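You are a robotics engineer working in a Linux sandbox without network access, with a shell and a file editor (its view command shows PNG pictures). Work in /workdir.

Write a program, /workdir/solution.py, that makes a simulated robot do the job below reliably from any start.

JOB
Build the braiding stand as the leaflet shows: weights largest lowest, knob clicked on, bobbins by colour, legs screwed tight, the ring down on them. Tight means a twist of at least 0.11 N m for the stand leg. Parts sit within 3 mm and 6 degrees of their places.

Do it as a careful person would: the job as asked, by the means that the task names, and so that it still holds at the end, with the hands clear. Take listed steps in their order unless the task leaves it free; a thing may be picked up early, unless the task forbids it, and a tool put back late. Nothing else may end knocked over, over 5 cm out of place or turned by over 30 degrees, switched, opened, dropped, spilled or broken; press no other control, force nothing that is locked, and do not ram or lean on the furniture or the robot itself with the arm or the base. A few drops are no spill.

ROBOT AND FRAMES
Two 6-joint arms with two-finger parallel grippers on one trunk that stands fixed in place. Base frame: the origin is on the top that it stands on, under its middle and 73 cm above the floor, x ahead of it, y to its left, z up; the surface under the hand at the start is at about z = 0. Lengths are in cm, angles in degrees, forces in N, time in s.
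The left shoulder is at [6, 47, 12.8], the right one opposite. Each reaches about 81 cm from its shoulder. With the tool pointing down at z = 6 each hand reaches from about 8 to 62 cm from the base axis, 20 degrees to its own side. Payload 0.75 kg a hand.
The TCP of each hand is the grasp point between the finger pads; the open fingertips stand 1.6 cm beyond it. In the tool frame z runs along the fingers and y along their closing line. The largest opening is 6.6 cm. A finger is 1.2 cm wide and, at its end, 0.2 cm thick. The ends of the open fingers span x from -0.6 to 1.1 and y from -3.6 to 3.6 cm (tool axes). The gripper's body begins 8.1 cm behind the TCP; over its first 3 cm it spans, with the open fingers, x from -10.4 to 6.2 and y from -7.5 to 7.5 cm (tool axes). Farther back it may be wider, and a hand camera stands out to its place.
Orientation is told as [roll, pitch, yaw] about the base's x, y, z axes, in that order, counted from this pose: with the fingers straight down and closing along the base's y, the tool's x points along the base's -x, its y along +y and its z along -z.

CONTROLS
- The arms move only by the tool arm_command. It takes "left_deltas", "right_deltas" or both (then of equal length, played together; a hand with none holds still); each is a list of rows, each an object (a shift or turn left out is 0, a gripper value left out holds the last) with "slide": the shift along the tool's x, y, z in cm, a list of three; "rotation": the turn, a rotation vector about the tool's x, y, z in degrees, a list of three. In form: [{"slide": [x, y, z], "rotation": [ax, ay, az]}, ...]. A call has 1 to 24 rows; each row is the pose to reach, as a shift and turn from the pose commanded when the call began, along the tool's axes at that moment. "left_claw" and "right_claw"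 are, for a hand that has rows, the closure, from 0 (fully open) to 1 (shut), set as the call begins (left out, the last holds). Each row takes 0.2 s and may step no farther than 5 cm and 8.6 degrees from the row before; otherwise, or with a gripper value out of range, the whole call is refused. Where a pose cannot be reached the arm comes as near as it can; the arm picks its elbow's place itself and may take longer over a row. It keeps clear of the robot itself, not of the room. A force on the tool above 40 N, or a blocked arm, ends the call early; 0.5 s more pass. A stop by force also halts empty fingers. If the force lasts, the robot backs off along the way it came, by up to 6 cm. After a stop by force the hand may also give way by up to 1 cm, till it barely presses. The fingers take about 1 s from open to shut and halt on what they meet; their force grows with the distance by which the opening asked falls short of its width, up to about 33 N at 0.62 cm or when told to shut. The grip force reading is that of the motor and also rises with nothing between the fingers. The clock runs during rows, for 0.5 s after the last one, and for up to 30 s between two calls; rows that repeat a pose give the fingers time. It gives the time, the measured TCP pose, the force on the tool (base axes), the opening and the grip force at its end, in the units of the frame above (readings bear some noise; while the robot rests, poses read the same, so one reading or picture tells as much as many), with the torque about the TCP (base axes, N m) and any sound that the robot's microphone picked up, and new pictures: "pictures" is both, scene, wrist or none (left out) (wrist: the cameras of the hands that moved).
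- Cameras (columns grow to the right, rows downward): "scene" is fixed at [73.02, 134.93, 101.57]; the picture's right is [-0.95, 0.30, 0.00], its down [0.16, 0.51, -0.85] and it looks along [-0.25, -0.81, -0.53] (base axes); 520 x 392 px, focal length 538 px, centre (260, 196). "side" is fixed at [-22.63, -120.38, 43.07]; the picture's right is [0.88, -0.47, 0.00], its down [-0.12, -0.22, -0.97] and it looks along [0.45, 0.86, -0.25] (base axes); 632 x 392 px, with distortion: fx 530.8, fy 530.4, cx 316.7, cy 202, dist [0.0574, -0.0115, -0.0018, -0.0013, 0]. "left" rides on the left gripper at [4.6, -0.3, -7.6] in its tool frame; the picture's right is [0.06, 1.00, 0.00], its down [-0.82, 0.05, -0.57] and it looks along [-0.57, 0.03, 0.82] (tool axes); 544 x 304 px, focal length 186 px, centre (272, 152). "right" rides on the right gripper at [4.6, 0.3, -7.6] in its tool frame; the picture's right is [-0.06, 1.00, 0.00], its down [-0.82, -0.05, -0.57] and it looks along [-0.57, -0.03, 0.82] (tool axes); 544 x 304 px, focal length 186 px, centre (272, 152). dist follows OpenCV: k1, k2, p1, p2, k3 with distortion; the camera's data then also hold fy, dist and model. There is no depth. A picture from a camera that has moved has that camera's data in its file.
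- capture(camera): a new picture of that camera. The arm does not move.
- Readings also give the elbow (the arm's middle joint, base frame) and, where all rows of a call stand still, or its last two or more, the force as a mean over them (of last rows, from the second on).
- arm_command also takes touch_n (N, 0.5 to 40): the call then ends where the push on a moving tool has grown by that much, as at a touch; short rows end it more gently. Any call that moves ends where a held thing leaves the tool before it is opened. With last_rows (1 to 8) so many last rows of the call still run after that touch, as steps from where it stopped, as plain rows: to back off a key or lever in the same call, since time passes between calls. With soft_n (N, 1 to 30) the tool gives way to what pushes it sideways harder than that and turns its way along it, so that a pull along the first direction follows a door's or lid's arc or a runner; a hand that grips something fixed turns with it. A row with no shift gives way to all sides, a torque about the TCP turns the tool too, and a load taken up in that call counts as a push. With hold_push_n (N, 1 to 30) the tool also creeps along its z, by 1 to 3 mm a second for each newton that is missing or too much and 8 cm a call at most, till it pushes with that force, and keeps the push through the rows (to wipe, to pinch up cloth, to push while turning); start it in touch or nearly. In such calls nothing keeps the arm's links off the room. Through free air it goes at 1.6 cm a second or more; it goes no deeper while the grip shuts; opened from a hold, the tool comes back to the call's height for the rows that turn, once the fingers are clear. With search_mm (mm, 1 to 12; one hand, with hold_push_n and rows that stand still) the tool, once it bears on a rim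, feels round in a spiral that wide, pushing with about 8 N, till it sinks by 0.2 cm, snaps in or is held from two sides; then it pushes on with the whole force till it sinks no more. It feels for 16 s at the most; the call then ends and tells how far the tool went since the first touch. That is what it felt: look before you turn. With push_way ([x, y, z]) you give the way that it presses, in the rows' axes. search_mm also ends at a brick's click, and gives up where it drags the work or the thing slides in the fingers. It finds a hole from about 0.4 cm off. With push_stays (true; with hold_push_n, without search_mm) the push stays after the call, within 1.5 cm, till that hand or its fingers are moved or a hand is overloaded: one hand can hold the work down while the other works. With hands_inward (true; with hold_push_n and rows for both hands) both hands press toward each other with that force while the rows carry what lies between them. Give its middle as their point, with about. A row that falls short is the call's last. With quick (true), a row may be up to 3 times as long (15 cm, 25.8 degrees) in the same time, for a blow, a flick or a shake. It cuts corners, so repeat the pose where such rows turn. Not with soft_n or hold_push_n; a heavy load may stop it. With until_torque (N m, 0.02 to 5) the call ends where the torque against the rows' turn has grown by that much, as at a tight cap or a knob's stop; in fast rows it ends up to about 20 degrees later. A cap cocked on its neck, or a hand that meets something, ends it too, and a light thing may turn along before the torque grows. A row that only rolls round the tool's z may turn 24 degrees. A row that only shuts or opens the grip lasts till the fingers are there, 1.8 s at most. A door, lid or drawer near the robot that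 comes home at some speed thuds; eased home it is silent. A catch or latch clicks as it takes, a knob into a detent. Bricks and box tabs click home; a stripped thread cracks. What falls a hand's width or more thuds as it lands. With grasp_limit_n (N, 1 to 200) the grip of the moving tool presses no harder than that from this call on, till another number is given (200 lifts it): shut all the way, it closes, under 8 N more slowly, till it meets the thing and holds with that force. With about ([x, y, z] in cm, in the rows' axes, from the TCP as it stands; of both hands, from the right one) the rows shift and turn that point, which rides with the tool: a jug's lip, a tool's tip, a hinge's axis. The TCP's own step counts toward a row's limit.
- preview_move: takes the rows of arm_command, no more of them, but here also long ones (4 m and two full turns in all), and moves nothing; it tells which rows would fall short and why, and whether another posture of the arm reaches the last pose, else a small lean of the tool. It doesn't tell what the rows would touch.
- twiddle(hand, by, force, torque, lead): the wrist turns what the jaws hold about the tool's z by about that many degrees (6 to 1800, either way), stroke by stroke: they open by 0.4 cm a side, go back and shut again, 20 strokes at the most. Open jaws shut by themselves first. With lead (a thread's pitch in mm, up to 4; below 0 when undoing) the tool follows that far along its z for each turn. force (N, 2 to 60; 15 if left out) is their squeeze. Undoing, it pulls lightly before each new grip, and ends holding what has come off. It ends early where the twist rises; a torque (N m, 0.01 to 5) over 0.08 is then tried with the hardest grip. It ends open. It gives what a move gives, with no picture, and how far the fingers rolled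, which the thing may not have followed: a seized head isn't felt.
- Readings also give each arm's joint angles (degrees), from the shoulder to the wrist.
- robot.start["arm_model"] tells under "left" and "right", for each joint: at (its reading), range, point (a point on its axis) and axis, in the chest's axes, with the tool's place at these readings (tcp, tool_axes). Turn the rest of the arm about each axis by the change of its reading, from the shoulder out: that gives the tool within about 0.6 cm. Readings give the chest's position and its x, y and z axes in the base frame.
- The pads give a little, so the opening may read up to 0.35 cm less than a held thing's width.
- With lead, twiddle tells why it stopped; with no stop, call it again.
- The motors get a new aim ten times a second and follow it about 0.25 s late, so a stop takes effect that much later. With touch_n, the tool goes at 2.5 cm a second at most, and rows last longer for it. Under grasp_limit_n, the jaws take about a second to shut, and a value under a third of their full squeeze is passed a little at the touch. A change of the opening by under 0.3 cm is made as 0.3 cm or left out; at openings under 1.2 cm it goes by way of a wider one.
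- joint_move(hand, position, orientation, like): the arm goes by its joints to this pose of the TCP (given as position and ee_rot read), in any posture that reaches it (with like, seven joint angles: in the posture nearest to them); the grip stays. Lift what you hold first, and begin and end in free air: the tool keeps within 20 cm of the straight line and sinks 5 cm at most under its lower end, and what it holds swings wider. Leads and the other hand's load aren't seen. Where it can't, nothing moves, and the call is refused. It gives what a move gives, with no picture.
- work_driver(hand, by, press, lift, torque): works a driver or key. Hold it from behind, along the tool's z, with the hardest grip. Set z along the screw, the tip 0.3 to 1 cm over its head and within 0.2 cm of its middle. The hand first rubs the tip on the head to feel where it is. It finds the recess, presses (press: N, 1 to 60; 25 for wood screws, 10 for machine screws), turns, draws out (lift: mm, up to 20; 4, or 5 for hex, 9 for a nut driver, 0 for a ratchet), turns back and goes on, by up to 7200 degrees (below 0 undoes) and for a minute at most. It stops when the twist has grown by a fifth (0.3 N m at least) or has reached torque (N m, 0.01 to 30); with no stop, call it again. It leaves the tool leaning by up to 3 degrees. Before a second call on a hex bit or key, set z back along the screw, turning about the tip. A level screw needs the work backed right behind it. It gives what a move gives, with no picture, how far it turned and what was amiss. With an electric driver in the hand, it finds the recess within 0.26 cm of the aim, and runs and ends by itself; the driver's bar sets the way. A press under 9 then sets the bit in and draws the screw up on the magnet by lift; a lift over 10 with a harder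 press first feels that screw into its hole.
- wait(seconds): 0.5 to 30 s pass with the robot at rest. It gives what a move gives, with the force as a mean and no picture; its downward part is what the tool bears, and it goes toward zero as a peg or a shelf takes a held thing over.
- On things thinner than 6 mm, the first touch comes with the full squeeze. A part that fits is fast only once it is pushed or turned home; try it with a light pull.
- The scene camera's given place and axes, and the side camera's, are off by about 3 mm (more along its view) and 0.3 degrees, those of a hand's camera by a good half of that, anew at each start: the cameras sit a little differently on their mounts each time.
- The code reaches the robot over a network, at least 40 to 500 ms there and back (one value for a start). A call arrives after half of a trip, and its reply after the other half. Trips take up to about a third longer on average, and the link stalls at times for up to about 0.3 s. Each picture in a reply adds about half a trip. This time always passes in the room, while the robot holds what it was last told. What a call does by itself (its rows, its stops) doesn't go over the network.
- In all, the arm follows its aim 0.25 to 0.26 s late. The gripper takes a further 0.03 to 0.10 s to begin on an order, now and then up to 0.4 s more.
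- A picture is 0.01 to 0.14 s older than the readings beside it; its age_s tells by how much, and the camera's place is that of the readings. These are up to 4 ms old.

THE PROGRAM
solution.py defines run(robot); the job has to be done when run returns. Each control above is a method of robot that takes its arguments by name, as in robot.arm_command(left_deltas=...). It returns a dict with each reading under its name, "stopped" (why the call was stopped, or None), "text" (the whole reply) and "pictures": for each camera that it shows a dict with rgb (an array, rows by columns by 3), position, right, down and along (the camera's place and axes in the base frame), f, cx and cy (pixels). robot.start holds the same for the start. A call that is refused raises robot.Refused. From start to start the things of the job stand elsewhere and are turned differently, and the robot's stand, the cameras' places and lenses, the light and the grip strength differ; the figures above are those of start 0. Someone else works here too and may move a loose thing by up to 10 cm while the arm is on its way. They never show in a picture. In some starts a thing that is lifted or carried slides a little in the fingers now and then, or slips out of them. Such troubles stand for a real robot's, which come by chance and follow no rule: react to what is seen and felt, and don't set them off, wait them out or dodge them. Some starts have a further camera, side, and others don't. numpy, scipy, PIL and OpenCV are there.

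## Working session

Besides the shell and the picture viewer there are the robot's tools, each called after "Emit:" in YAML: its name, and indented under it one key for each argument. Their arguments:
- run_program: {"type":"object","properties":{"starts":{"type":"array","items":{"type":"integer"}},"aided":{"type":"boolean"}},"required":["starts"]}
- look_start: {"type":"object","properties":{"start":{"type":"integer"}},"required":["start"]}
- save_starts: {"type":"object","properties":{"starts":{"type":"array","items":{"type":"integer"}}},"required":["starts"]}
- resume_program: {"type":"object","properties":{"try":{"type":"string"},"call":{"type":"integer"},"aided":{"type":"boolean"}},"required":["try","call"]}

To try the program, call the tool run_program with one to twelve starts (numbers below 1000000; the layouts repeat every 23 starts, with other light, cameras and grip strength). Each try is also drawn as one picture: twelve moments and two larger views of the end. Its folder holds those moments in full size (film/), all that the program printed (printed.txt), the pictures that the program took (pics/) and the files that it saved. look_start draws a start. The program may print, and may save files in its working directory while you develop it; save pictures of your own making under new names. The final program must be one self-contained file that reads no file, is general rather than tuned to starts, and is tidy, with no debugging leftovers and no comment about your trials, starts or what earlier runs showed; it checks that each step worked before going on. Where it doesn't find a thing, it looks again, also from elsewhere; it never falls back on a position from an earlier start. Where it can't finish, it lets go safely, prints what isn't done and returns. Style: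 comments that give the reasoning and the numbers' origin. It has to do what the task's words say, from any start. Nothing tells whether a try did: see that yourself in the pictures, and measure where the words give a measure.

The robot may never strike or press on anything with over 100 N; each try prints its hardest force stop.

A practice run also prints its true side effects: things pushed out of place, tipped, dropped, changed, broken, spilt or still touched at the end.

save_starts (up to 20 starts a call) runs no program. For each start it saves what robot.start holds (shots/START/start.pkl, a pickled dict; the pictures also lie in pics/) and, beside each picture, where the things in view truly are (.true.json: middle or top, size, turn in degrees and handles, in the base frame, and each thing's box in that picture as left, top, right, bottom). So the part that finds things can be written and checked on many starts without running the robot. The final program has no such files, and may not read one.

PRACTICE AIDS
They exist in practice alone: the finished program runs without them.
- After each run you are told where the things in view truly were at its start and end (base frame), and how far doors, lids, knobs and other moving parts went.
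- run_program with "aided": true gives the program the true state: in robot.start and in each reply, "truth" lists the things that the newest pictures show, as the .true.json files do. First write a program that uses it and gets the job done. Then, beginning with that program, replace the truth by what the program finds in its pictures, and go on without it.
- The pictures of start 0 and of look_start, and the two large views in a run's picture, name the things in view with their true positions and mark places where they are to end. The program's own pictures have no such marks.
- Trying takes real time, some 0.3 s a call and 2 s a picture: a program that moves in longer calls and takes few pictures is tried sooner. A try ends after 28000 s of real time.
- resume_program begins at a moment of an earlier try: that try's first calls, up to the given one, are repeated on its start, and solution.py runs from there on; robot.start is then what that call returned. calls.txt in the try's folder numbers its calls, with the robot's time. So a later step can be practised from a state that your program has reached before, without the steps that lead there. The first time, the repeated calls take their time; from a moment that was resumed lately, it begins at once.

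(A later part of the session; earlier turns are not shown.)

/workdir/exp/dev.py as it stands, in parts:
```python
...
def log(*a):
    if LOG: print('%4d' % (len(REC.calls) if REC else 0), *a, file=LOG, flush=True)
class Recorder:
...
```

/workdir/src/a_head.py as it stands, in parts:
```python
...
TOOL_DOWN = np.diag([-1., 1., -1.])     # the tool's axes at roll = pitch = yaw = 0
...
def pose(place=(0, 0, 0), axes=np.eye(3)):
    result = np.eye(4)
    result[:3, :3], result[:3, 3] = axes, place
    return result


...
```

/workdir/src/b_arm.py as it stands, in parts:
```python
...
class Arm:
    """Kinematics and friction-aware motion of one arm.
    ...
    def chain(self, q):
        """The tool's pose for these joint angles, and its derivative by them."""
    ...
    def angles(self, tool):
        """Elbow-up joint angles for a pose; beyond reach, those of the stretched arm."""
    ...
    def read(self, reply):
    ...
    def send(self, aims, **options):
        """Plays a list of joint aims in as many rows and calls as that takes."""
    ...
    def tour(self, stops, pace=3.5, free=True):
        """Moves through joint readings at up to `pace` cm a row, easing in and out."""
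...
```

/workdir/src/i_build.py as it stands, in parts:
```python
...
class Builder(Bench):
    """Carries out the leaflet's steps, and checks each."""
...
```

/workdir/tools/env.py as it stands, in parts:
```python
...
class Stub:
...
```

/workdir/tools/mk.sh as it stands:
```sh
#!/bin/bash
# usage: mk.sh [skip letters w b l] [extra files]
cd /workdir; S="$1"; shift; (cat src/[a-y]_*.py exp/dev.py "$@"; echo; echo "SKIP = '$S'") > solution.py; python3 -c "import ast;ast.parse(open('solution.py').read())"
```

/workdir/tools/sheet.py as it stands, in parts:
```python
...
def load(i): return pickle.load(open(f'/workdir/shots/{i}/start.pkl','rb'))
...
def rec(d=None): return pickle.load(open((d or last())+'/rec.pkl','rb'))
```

View /workdir/view/a.png

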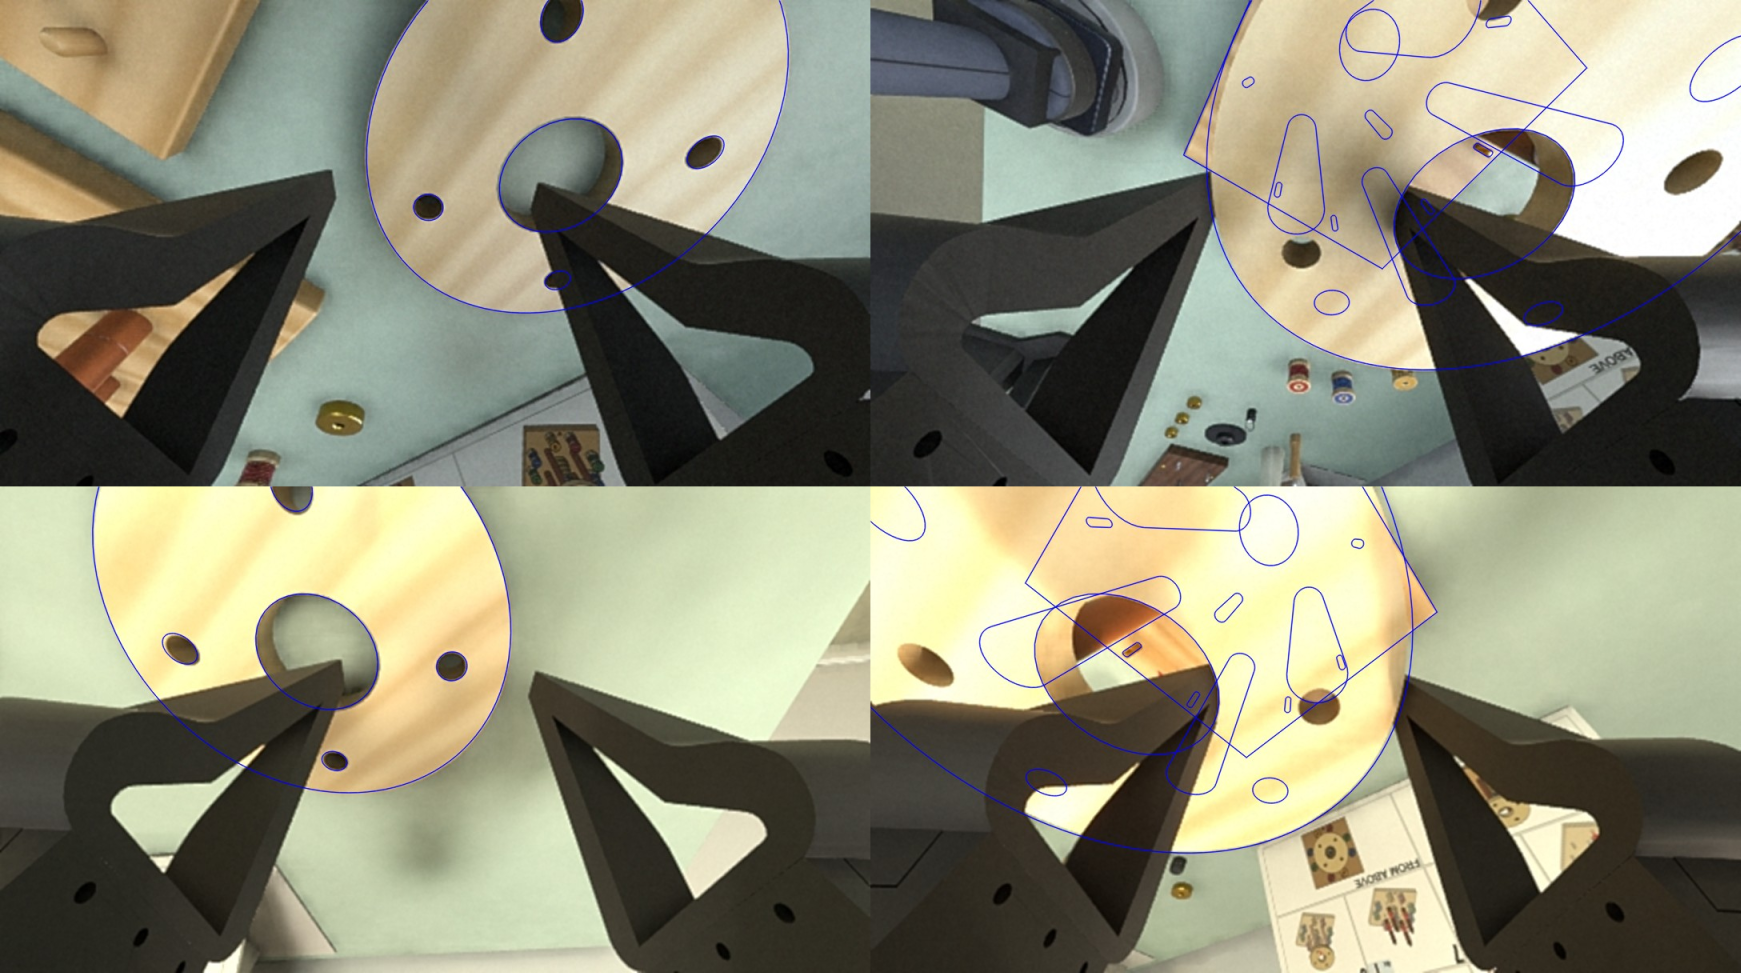

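```bash
cd /workdir && cat > exp/y1.py <<'E'

def run(robot):
    global REC
    REC = Recorder(robot); B = Builder(REC); arm = B.left
    q0 = np.array([-50, 38, 45, 2, 85, 0.]); q0[1] = 25
    arm.tour([q0])
    def jm(aim):
        arm.aim = aim.copy(); at = arm.chain(aim)[0]
        ang = Rotation.from_matrix(at[:3, :3] @ TOOL_DOWN).as_euler('xyz', degrees=True)
        arm.read(REC.joint_move(hand='left', position=at[:3, 3].tolist(), orientation=ang.tolist(), like=arm.reply['left_joint angles']))
    def show(tag): log(tag, (arm.aim - arm.q), (arm.q - q0), arm.reply['time'])
    aim = arm.aim.copy()
    for k in range(6): arm.send([aim]); show('still1')
    for k in range(6): arm.send([aim] * 6); show('still6')
    for k in range(4): arm.read(REC.wait(seconds=1)); show('wait')
    for k in range(6): jm(aim); show('jm')
    e = np.eye(6)
    for k in range(8): aim = aim + .3 * e[1]; jm(aim); show('jm sh')
    for k in range(8): aim = aim + .15 * e[4]; jm(aim); show('jm wr')
    for k in range(8): aim = aim - .15 * e[4]; jm(aim); show('jm -wr')
    for k in range(6): aim = aim + .3 * e[1]; arm.send([aim]); show('row sh')
    for k in range(6): aim = aim + .3 * e[1]; arm.send([aim], touch_n=30); show('touch sh')
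    log(arm.reply['text'])
E
tools/mk.sh '' exp/y1.py
```

```text
(no output)
```

Emit:
run_program:
  starts: [21]

```text
start 21: the program ran to its end; ended at 59 s after 59 calls; force stops 0; side effects: none; picture: runs/023_start21/film.png
truly, at the start (base frame, cm): braiding stand base middle [24.4, -1.3, 4.1], turned 7.0 degrees; largest counterweight middle [28.1, -45.6, 0.6], turned 88.0 degrees; large counterweight middle [39.4, -46.4, 0.6], turned 158.0 degrees; small counterweight middle [54.0, -39.8, 0.6], turned -139.0 degrees; smallest counterweight middle [46.5, -12.5, 0.6], turned -87.0 degrees; braiding bobbin middle [35.6, -18.6, 1.8], turned -173.0 degrees; braiding bobbin middle [24.8, -37.6, 1.8], turned 20.0 degrees; braiding bobbin middle [14.5, -19.1, 1.8], turned 32.0 degrees; braiding bobbin middle [45.4, -21.2, 1.8], turned -89.0 degrees; braiding bobbin middle [36.2, -31.5, 1.8], turned -109.0 degrees; braiding bobbin middle [29.1, -26.9, 1.8], turned 106.0 degrees; braiding bobbin middle [7.4, -29.7, 1.8], turned 23.0 degrees; braiding bobbin middle [28.4, -20.4, 1.8], turned -94.0 degrees; top ring middle [37.6, 29.5, 0.8], turned -55.0 degrees; weight knob middle [48.2, -34.4, 1.1], turned -102.0 degrees; stand leg middle [7.7, 30.7, 8.7], turned -51.0 degrees
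truly, at the end (base frame, cm): braiding stand base middle [24.4, -1.3, 4.1], turned 7.0 degrees; largest counterweight middle [28.1, -45.6, 0.6], turned 88.0 degrees; large counterweight middle [39.4, -46.4, 0.6], turned 158.0 degrees; small counterweight middle [54.0, -39.8, 0.6], turned -139.0 degrees; smallest counterweight middle [46.5, -12.5, 0.6], turned -87.0 degrees; braiding bobbin middle [35.6, -18.6, 1.8], turned -173.0 degrees; braiding bobbin middle [24.8, -37.6, 1.8], turned 20.0 degrees; braiding bobbin middle [14.5, -19.1, 1.8], turned 32.0 degrees; braiding bobbin middle [45.4, -21.2, 1.8], turned -89.0 degrees; braiding bobbin middle [36.2, -31.5, 1.8], turned -109.0 degrees; braiding bobbin middle [29.1, -26.9, 1.8], turned 106.0 degrees; braiding bobbin middle [7.4, -29.7, 1.8], turned 23.0 degrees; braiding bobbin middle [28.4, -20.4, 1.8], turned -94.0 degrees; top ring middle [37.6, 29.5, 0.8], turned -55.0 degrees; weight knob middle [48.2, -34.4, 1.1], turned -102.0 degrees; stand leg middle [7.7, 30.7, 8.7], turned -51.0 degrees
```

```bash
cd /workdir && cat runs/023_start21/log.txt | cut -c1-130
```

```text
   2 still1 [ 0.12 -0.65 -0.74  0.05 -0.19  0.12] [ 0.02 -0.1   0.32  0.12 -0.09 -0.04] 3.8
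   3 still1 [ 0.1  -0.64 -0.69  0.09 -0.17  0.11] [ 0.04 -0.11  0.27  0.08 -0.11 -0.03] 4.6
   4 still1 [ 0.09 -0.64 -0.62  0.09 -0.19  0.1 ] [ 0.05 -0.11  0.2   0.08 -0.09 -0.02] 5.4
   5 still1 [ 0.1  -0.62 -0.62  0.09 -0.2   0.11] [ 0.04 -0.13  0.2   0.08 -0.08 -0.03] 6.2
   6 still1 [ 0.1  -0.57 -0.63  0.09 -0.17  0.11] [ 0.04 -0.18  0.21  0.08 -0.11 -0.03] 7.0
   7 still1 [ 0.1  -0.54 -0.61  0.09 -0.18  0.11] [ 0.04 -0.21  0.19  0.08 -0.1  -0.03] 7.8
   8 still6 [ 0.1  -0.54 -0.51  0.09 -0.19  0.11] [ 0.04 -0.21  0.09  0.08 -0.09 -0.03] 9.7
   9 still6 [ 0.07 -0.47 -0.5   0.11 -0.15  0.1 ] [ 0.07 -0.28  0.08  0.06 -0.13 -0.02] 11.4
  10 still6 [ 0.06 -0.44 -0.48  0.11 -0.14  0.09] [ 0.08 -0.31  0.06  0.06 -0.14 -0.01] 13.3
  11 still6 [ 0.07 -0.43 -0.41  0.11 -0.19  0.1 ] [ 0.07 -0.32 -0.01  0.06 -0.09 -0.02] 15.1
  12 still6 [ 0.07 -0.37 -0.43  0.11 -0.16  0.09] [ 0.07 -0.38  0.01  0.06 -0.12 -0.01] 16.9
  13 still6 [ 0.05 -0.34 -0.4   0.11 -0.17  0.09] [ 0.09 -0.41 -0.02  0.06 -0.11 -0.01] 18.7
  14 wait [ 0.05 -0.32 -0.39  0.11 -0.16  0.09] [ 0.09 -0.43 -0.03  0.06 -0.12 -0.01] 20.3
  15 wait [ 0.05 -0.31 -0.34  0.11 -0.17  0.09] [ 0.09 -0.44 -0.08  0.06 -0.11 -0.01] 21.9
  16 wait [ 0.06 -0.28 -0.33  0.11 -0.16  0.09] [ 0.08 -0.47 -0.09  0.06 -0.12 -0.01] 23.5
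  17 wait [ 0.04 -0.24 -0.33  0.11 -0.19  0.08] [ 0.1  -0.51 -0.09  0.06 -0.09 -0.  ] 25.1
  18 jm [ 0.03 -0.25 -0.77  0.06  0.18  0.08] [ 0.11 -0.5   0.35  0.11 -0.46 -0.  ] 25.9
  19 jm [ 0.02 -0.27 -0.82  0.06  0.23  0.08] [ 0.12 -0.48  0.4   0.11 -0.51 -0.  ] 26.7
  20 jm [ 0.02 -0.23 -0.88  0.06  0.25  0.08] [ 0.12 -0.52  0.46  0.11 -0.53 -0.  ] 27.5
  21 jm [ 0.02 -0.24 -0.89  0.06  0.26  0.08] [ 0.12 -0.51  0.47  0.11 -0.54 -0.  ] 28.3
  22 jm [ 0.02 -0.25 -0.9   0.06  0.23  0.08] [ 0.12 -0.5   0.48  0.11 -0.51 -0.  ] 29.1
  23 jm [ 0.02 -0.28 -0.83 -0.04  0.21  0.09] [ 0.12 -0.47  0.41  0.21 -0.49 -0.01] 29.9
  24 jm sh [ 0.03 -0.55 -0.52 -0.04 -0.17  0.08] [ 0.11  0.1   0.1   0.21 -0.11 -0.  ] 30.8
  25 jm sh [ 0.03 -0.25 -0.53 -0.04  0.02  0.09] [ 0.11  0.1   0.11  0.21 -0.3  -0.01] 31.6
  26 jm sh [ 0.02 -0.46 -0.6  -0.04  0.04  0.08] [ 0.12  0.61  0.18  0.21 -0.32 -0.  ] 32.4
  27 jm sh [ 0.01 -0.57 -0.52 -0.04 -0.16  0.07] [ 0.13  1.02  0.1   0.21 -0.12  0.01] 33.2
  28 jm sh [ 0.01 -0.25 -0.52 -0.04 -0.08  0.08] [ 0.13  1.    0.1   0.21 -0.2   0.  ] 34.0
  29 jm sh [ 0.03 -0.25 -0.59 -0.04  0.07  0.09] [ 0.11  1.3   0.17  0.21 -0.35 -0.01] 34.9
  30 jm sh [ 0.03 -0.48 -0.51 -0.04 -0.05  0.08] [ 0.11  1.83  0.09  0.21 -0.23 -0.  ] 35.7
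  31 jm sh [ 0.02 -0.15 -0.69 -0.04  0.26  0.09] [ 0.12  1.8   0.27  0.21 -0.54 -0.01] 36.5
  32 jm wr [ 0.03 -0.45 -0.6  -0.1   0.18  0.09] [ 0.11  2.1   0.18  0.27 -0.31 -0.01] 37.3
  33 jm wr [ 0.03 -0.45 -0.61 -0.1   0.32  0.09] [ 0.11  2.1   0.19  0.27 -0.3  -0.01] 38.1
  34 jm wr [ 0.03 -0.57 -0.59 -0.1   0.03  0.08] [0.11 2.22 0.17 0.27 0.14 0.  ] 38.9
  35 jm wr [ 0.02 -0.57 -0.61 -0.1   0.14  0.07] [0.12 2.22 0.19 0.27 0.18 0.01] 39.8
  36 jm wr [ 0.02 -0.57 -0.62 -0.1   0.29  0.07] [0.12 2.22 0.2  0.27 0.18 0.01] 40.6
  37 jm wr [ 0.02 -0.58 -0.99 -0.1   0.48  0.08] [0.12 2.23 0.57 0.27 0.14 0.  ] 41.4
  38 jm wr [ 0.02 -0.57 -0.93 -0.2   0.28  0.07] [0.12 2.22 0.51 0.37 0.49 0.01] 42.2
  39 jm wr [ 0.04 -0.59 -0.83 -0.05  0.11  0.11] [ 0.1   2.24  0.41  0.22  0.81 -0.03] 43.0
  40 jm -wr [ 0.02 -0.61 -0.79 -0.01 -0.02  0.11] [ 0.12  2.26  0.37  0.18  0.79 -0.03] 43.8
  41 jm -wr [ 0.01 -0.75 -0.23 -0.01 -0.45  0.1 ] [ 0.13  2.4  -0.19  0.18  1.07 -0.02] 44.6
  42 jm -wr [ 0.02 -0.7  -0.3   0.09 -0.23  0.1 ] [ 0.12  2.35 -0.12  0.08  0.7  -0.02] 45.4
  43 jm -wr [ 0.02 -0.7  -0.31  0.09 -0.38  0.1 ] [ 0.12  2.35 -0.11  0.08  0.7  -0.02] 46.2
  44 jm -wr [ 0.02 -0.75 -0.3  -0.11 -0.39  0.11] [ 0.12  2.4  -0.12  0.28  0.56 -0.03] 47.0
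  45 jm -wr [ 0.02 -0.78 -0.22 -0.1  -0.56  0.07] [ 0.12  2.43 -0.2   0.27  0.58  0.01] 47.8
  46 jm -wr [ 0.01 -0.77 -0.22 -0.01 -0.62  0.11] [ 0.13  2.42 -0.2   0.18  0.49 -0.03] 48.6
  47 jm -wr [ 0.02 -0.76 -0.2  -0.01 -0.76  0.11] [ 0.12  2.41 -0.22  0.18  0.48 -0.03] 49.5
  48 row sh [ 0.02 -0.49 -0.19  0.   -0.31  0.07] [ 0.12  2.44 -0.23  0.17  0.03  0.01] 50.3
  49 row sh [ 0.02 -0.58 -0.42 -0.   -0.26  0.07] [ 0.12  2.83  0.    0.17 -0.02  0.01] 51.1
  50 row sh [ 0.01 -0.28 -0.42 -0.   -0.05  0.07] [ 0.13  2.83 -0.    0.17 -0.23  0.01] 51.9
  51 row sh [ 0.01 -0.39 -0.62 -0.05 -0.19  0.07] [ 0.13  3.24  0.2   0.22 -0.09  0.01] 52.7
  52 row sh [ 0.01 -0.04 -0.72 -0.05  0.05  0.08] [ 0.13  3.19  0.3   0.22 -0.33  0.  ] 53.5
  53 row sh [ 0.01 -0.45 -0.61 -0.05 -0.07  0.07] [ 0.13  3.9   0.19  0.22 -0.21  0.01] 54.3
  54 touch sh [-0.01 -0.16 -0.62 -0.05  0.03  0.07] [ 0.15  3.91  0.2   0.22 -0.31  0.01] 55.1
  55 touch sh [ 0.   -0.46 -0.61 -0.1   0.03  0.07] [ 0.14  4.51  0.19  0.27 -0.31  0.01] 55.9
  56 touch sh [-0.   -0.21 -0.58 -0.1   0.15  0.07] [ 0.14  4.56  0.16  0.27 -0.43  0.01] 56.9
  57 touch sh [ 0.01 -0.41 -0.58 -0.1   0.04  0.08] [ 0.13  5.06  0.16  0.27 -0.32  0.  ] 57.7
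  58 touch sh [-0.01 -0.95  0.18 -0.11 -0.48  0.06] [ 0.15  5.9  -0.6   0.28  0.2   0.02] 58.5
  59 touch sh [-0.01 -0.62  0.09 -0.11 -0.19  0.06] [ 0.15  5.87 -0.51  0.28 -0.09  0.02] 59.3
  59 time: 59.3
left_position: [42.89, 4.51, 24.28]
left_ee_rot: [2.3, -19.7, -50.1]
left_contact_force: [2.3, -2.7, 4.3]
left_torque: [0.14, 0.17, 0.01]
left_grip_width: 6.59
left_gripper_force: 0.1
left_joint angles: [49.9, 30.9, 0.0, 44.5, -2.3, 84.9, 0.0]
left_elbow: [19.2, 31.31, 35.5]
right_position: [37.12, -25.29, 21.74]
right_ee_rot: [-0.6, 0.5, 0.2]
right_contact_force: [0.4, 0.4, 0.3]
right_torque: [-0.03, 0.01, -0.02]
right_grip_width: 6.59
right_gripper_force: 0.1
right_joint angles: [35.0, 4.3, 0.0, 86.7, -0.2, 89.7, 34.8]
right_elbow: [12.72, -42.31, 42.3]
left joints allow a turn about the tool's z of: [170.0, -170.0]
chest position: [0.0, 0.0, 12.79]
chest axes: [[1.0, 0.0, 0.0], [0.0, 1.0, 0.0], [0.0, 0.0, 1.0]]
```

```bash
cd /workdir && cat > tools/t26.py <<'E'
exec(open('/workdir/tools/env.py').read())
r=rec('runs/023_start21'); a=Arm(Stub(r['start']),'left'); q0=np.array([-50,25,45,2,85,0.])
for i,(n,kw,rp) in enumerate(r['calls']):
    if n=='joint_move':
        a.read(rp); R=lambda e:Rotation.from_euler('xyz',e,degrees=True).as_matrix()@TOOL_DOWN
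        x=a.angles(pose(kw['position'],R(kw['orientation']))); y=a.angles(pose(np.round(kw['position'],1),R(np.round(kw['orientation'],1))))
        print(i,(y-x)[:5],(a.q-x)[:5],(a.q-y)[:5])
print(open('runs/023_start21/calls.txt').read()[:1500])
E
python3 tools/t26.py
```

```text
Traceback (most recent call last):
  File "/workdir/tools/t26.py", line 2, in <module>
    r=rec('runs/023_start21'); a=Arm(Stub(r['start']),'left'); q0=np.array([-50,25,45,2,85,0.])
  File "/workdir/tools/sheet.py", line 35, in rec
    def rec(d=None): return pickle.load(open((d or last())+'/rec.pkl','rb'))
                                        ~~~~^^^^^^^^^^^^^^^^^^^^^^^^^^^^^^^
FileNotFoundError: [Errno 2] No such file or directory: 'runs/023_start21/rec.pkl'
```

```bash
cd /workdir && sed -n '1,3p;18,26p' runs/023_start21/calls.txt | cut -c1-300; cat > tools/t26.py <<'E'
exec(open('/workdir/tools/env.py').read())
import re
a=Arm(Stub(load(21)),'left'); q0=np.array([-50,25,45,2,85,0.])
for l in open('runs/023_start21/log.txt'):
    m=re.findall(r'\[([^\]]*)\]',l)
    if ' jm' in l:
        d,q=[np.array(x.split(),float) for x in m]; q=q+q0; aim=q+d; T=a.chain(aim)[0]
        e=Rotation.from_matrix(T[:3,:3]@TOOL_DOWN).as_euler('xyz',degrees=True)
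        R=lambda e:Rotation.from_euler('xyz',e,degrees=True).as_matrix()@TOOL_DOWN
        y=a.angles(pose(np.round(T[:3,3],1),R(np.round(e,1)))); y2=a.angles(pose(np.round(T[:3,3],1),R(e)))
        print(l[:11],(y-aim)[1:5],(y2-aim)[1:5],(q-aim)[1:5])
E
python3 tools/t26.py
```

```text
1 3.0 s arm_command
2 3.8 s arm_command
3 4.6 s arm_command
18 25.9 s joint_move
19 26.7 s joint_move
20 27.5 s joint_move
21 28.3 s joint_move
22 29.1 s joint_move
23 29.9 s joint_move
24 30.8 s joint_move
25 31.6 s joint_move
26 32.4 s joint_move
  18 jm [ 0 [ 0.22 -0.45 -0.01  0.28] [ 0.17 -0.36  0.    0.19] [ 0.25  0.77 -0.06 -0.18]
  19 jm [ 0 [ 0.22 -0.45 -0.01  0.28] [ 0.17 -0.36  0.    0.19] [ 0.27  0.82 -0.06 -0.23]
  20 jm [ 0 [ 0.22 -0.45 -0.01  0.28] [ 0.17 -0.36  0.    0.19] [ 0.23  0.88 -0.06 -0.25]
  21 jm [ 0 [ 0.22 -0.45 -0.01  0.28] [ 0.17 -0.36  0.    0.19] [ 0.24  0.89 -0.06 -0.26]
  22 jm [ 0 [ 0.22 -0.45 -0.01  0.28] [ 0.17 -0.36  0.    0.19] [ 0.25  0.9  -0.06 -0.23]
  23 jm [ 0 [ 0.22 -0.45 -0.01  0.28] [ 0.17 -0.36  0.    0.19] [ 0.28  0.83  0.04 -0.21]
  24 jm sh  [-0.09  0.09 -0.01  0.05] [-0.14  0.18  0.01 -0.04] [0.55 0.52 0.04 0.17]
  25 jm sh  [ 0.05 -0.12 -0.01  0.11] [-0.   -0.02 -0.    0.02] [ 0.25  0.53  0.04 -0.02]
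  26 jm sh  [ 0.2  -0.33 -0.02  0.18] [ 0.15 -0.24 -0.01  0.09] [ 0.46  0.6   0.04 -0.04]
  27 jm sh  [-0.1   0.18 -0.01 -0.04] [-0.15  0.28 -0.01 -0.12] [0.57 0.52 0.04 0.16]
  28 jm sh  [ 0.06 -0.06 -0.02  0.04] [ 0.01  0.04 -0.01 -0.05] [0.25 0.52 0.04 0.08]
  29 jm sh  [ 0.02  0.03  0.02 -0.01] [-0.03  0.13  0.02 -0.09] [ 0.25  0.59  0.04 -0.07]
  30 jm sh  [-0.06  0.18 -0.02 -0.08] [-0.11  0.27 -0.02 -0.17] [0.48 0.51 0.04 0.05]
  31 jm sh  [ 0.02 -0.13  0.01  0.15] [-0.03 -0.04  0.01  0.07] [ 0.15  0.69  0.04 -0.26]
  32 jm wr  [ 0.03  0.02  0.01 -0.06] [ 0.04  0.01  0.01 -0.05] [ 0.45  0.6   0.1  -0.18]
  33 jm wr  [ 0.02 -0.02 -0.02  0.03] [-0.03  0.08 -0.02 -0.05] [ 0.45  0.61  0.1  -0.32]
  34 jm wr  [-0.06  0.1   0.07 -0.04] [-0.06  0.09  0.02 -0.03] [ 0.57  0.59  0.1  -0.03]
  35 jm wr  [ 0.17 -0.35  0.07  0.23] [ 0.12 -0.25  0.02  0.13] [ 0.57  0.61  0.1  -0.14]
  36 jm wr  [ 0.04 -0.17  0.04  0.12] [ 0.05 -0.18 -0.01  0.13] [ 0.57  0.62  0.1  -0.29]
  37 jm wr  [-0.04  0.12  0.07 -0.03] [-0.09  0.21  0.02 -0.12] [ 0.58  0.99  0.1  -0.48]
  38 jm wr  [-0.16  0.3   0.04 -0.14] [-0.16  0.29 -0.01 -0.13] [ 0.57  0.93  0.2  -0.28]
  39 jm wr  [ 0.07 -0.15  0.04  0.12] [ 0.02 -0.05 -0.01  0.03] [ 0.59  0.83  0.05 -0.11]
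  40 jm -wr [-0.16  0.3   0.04 -0.14] [-0.16  0.29 -0.01 -0.13] [0.61 0.79 0.01 0.02]
  41 jm -wr [-0.04  0.12  0.07 -0.03] [-0.09  0.21  0.02 -0.12] [0.75 0.23 0.01 0.45]
  42 jm -wr [ 0.04 -0.17  0.04  0.12] [ 0.05 -0.18 -0.01  0.13] [ 0.7   0.3  -0.09  0.23]
  43 jm -wr [ 0.17 -0.35  0.07  0.23] [ 0.12 -0.25  0.02  0.13] [ 0.7   0.31 -0.09  0.38]
  44 jm -wr [-0.06  0.1   0.07 -0.04] [-0.06  0.09  0.02 -0.03] [0.75 0.3  0.11 0.39]
  45 jm -wr [ 0.02 -0.02 -0.02  0.03] [-0.03  0.08 -0.02 -0.05] [0.78 0.22 0.1  0.56]
  46 jm -wr [ 0.03  0.02  0.01 -0.06] [ 0.04  0.01  0.01 -0.05] [0.77 0.22 0.01 0.62]
  47 jm -wr [ 0.02 -0.13  0.01  0.15] [-0.03 -0.04  0.01  0.07] [0.76 0.2  0.01 0.76]
```

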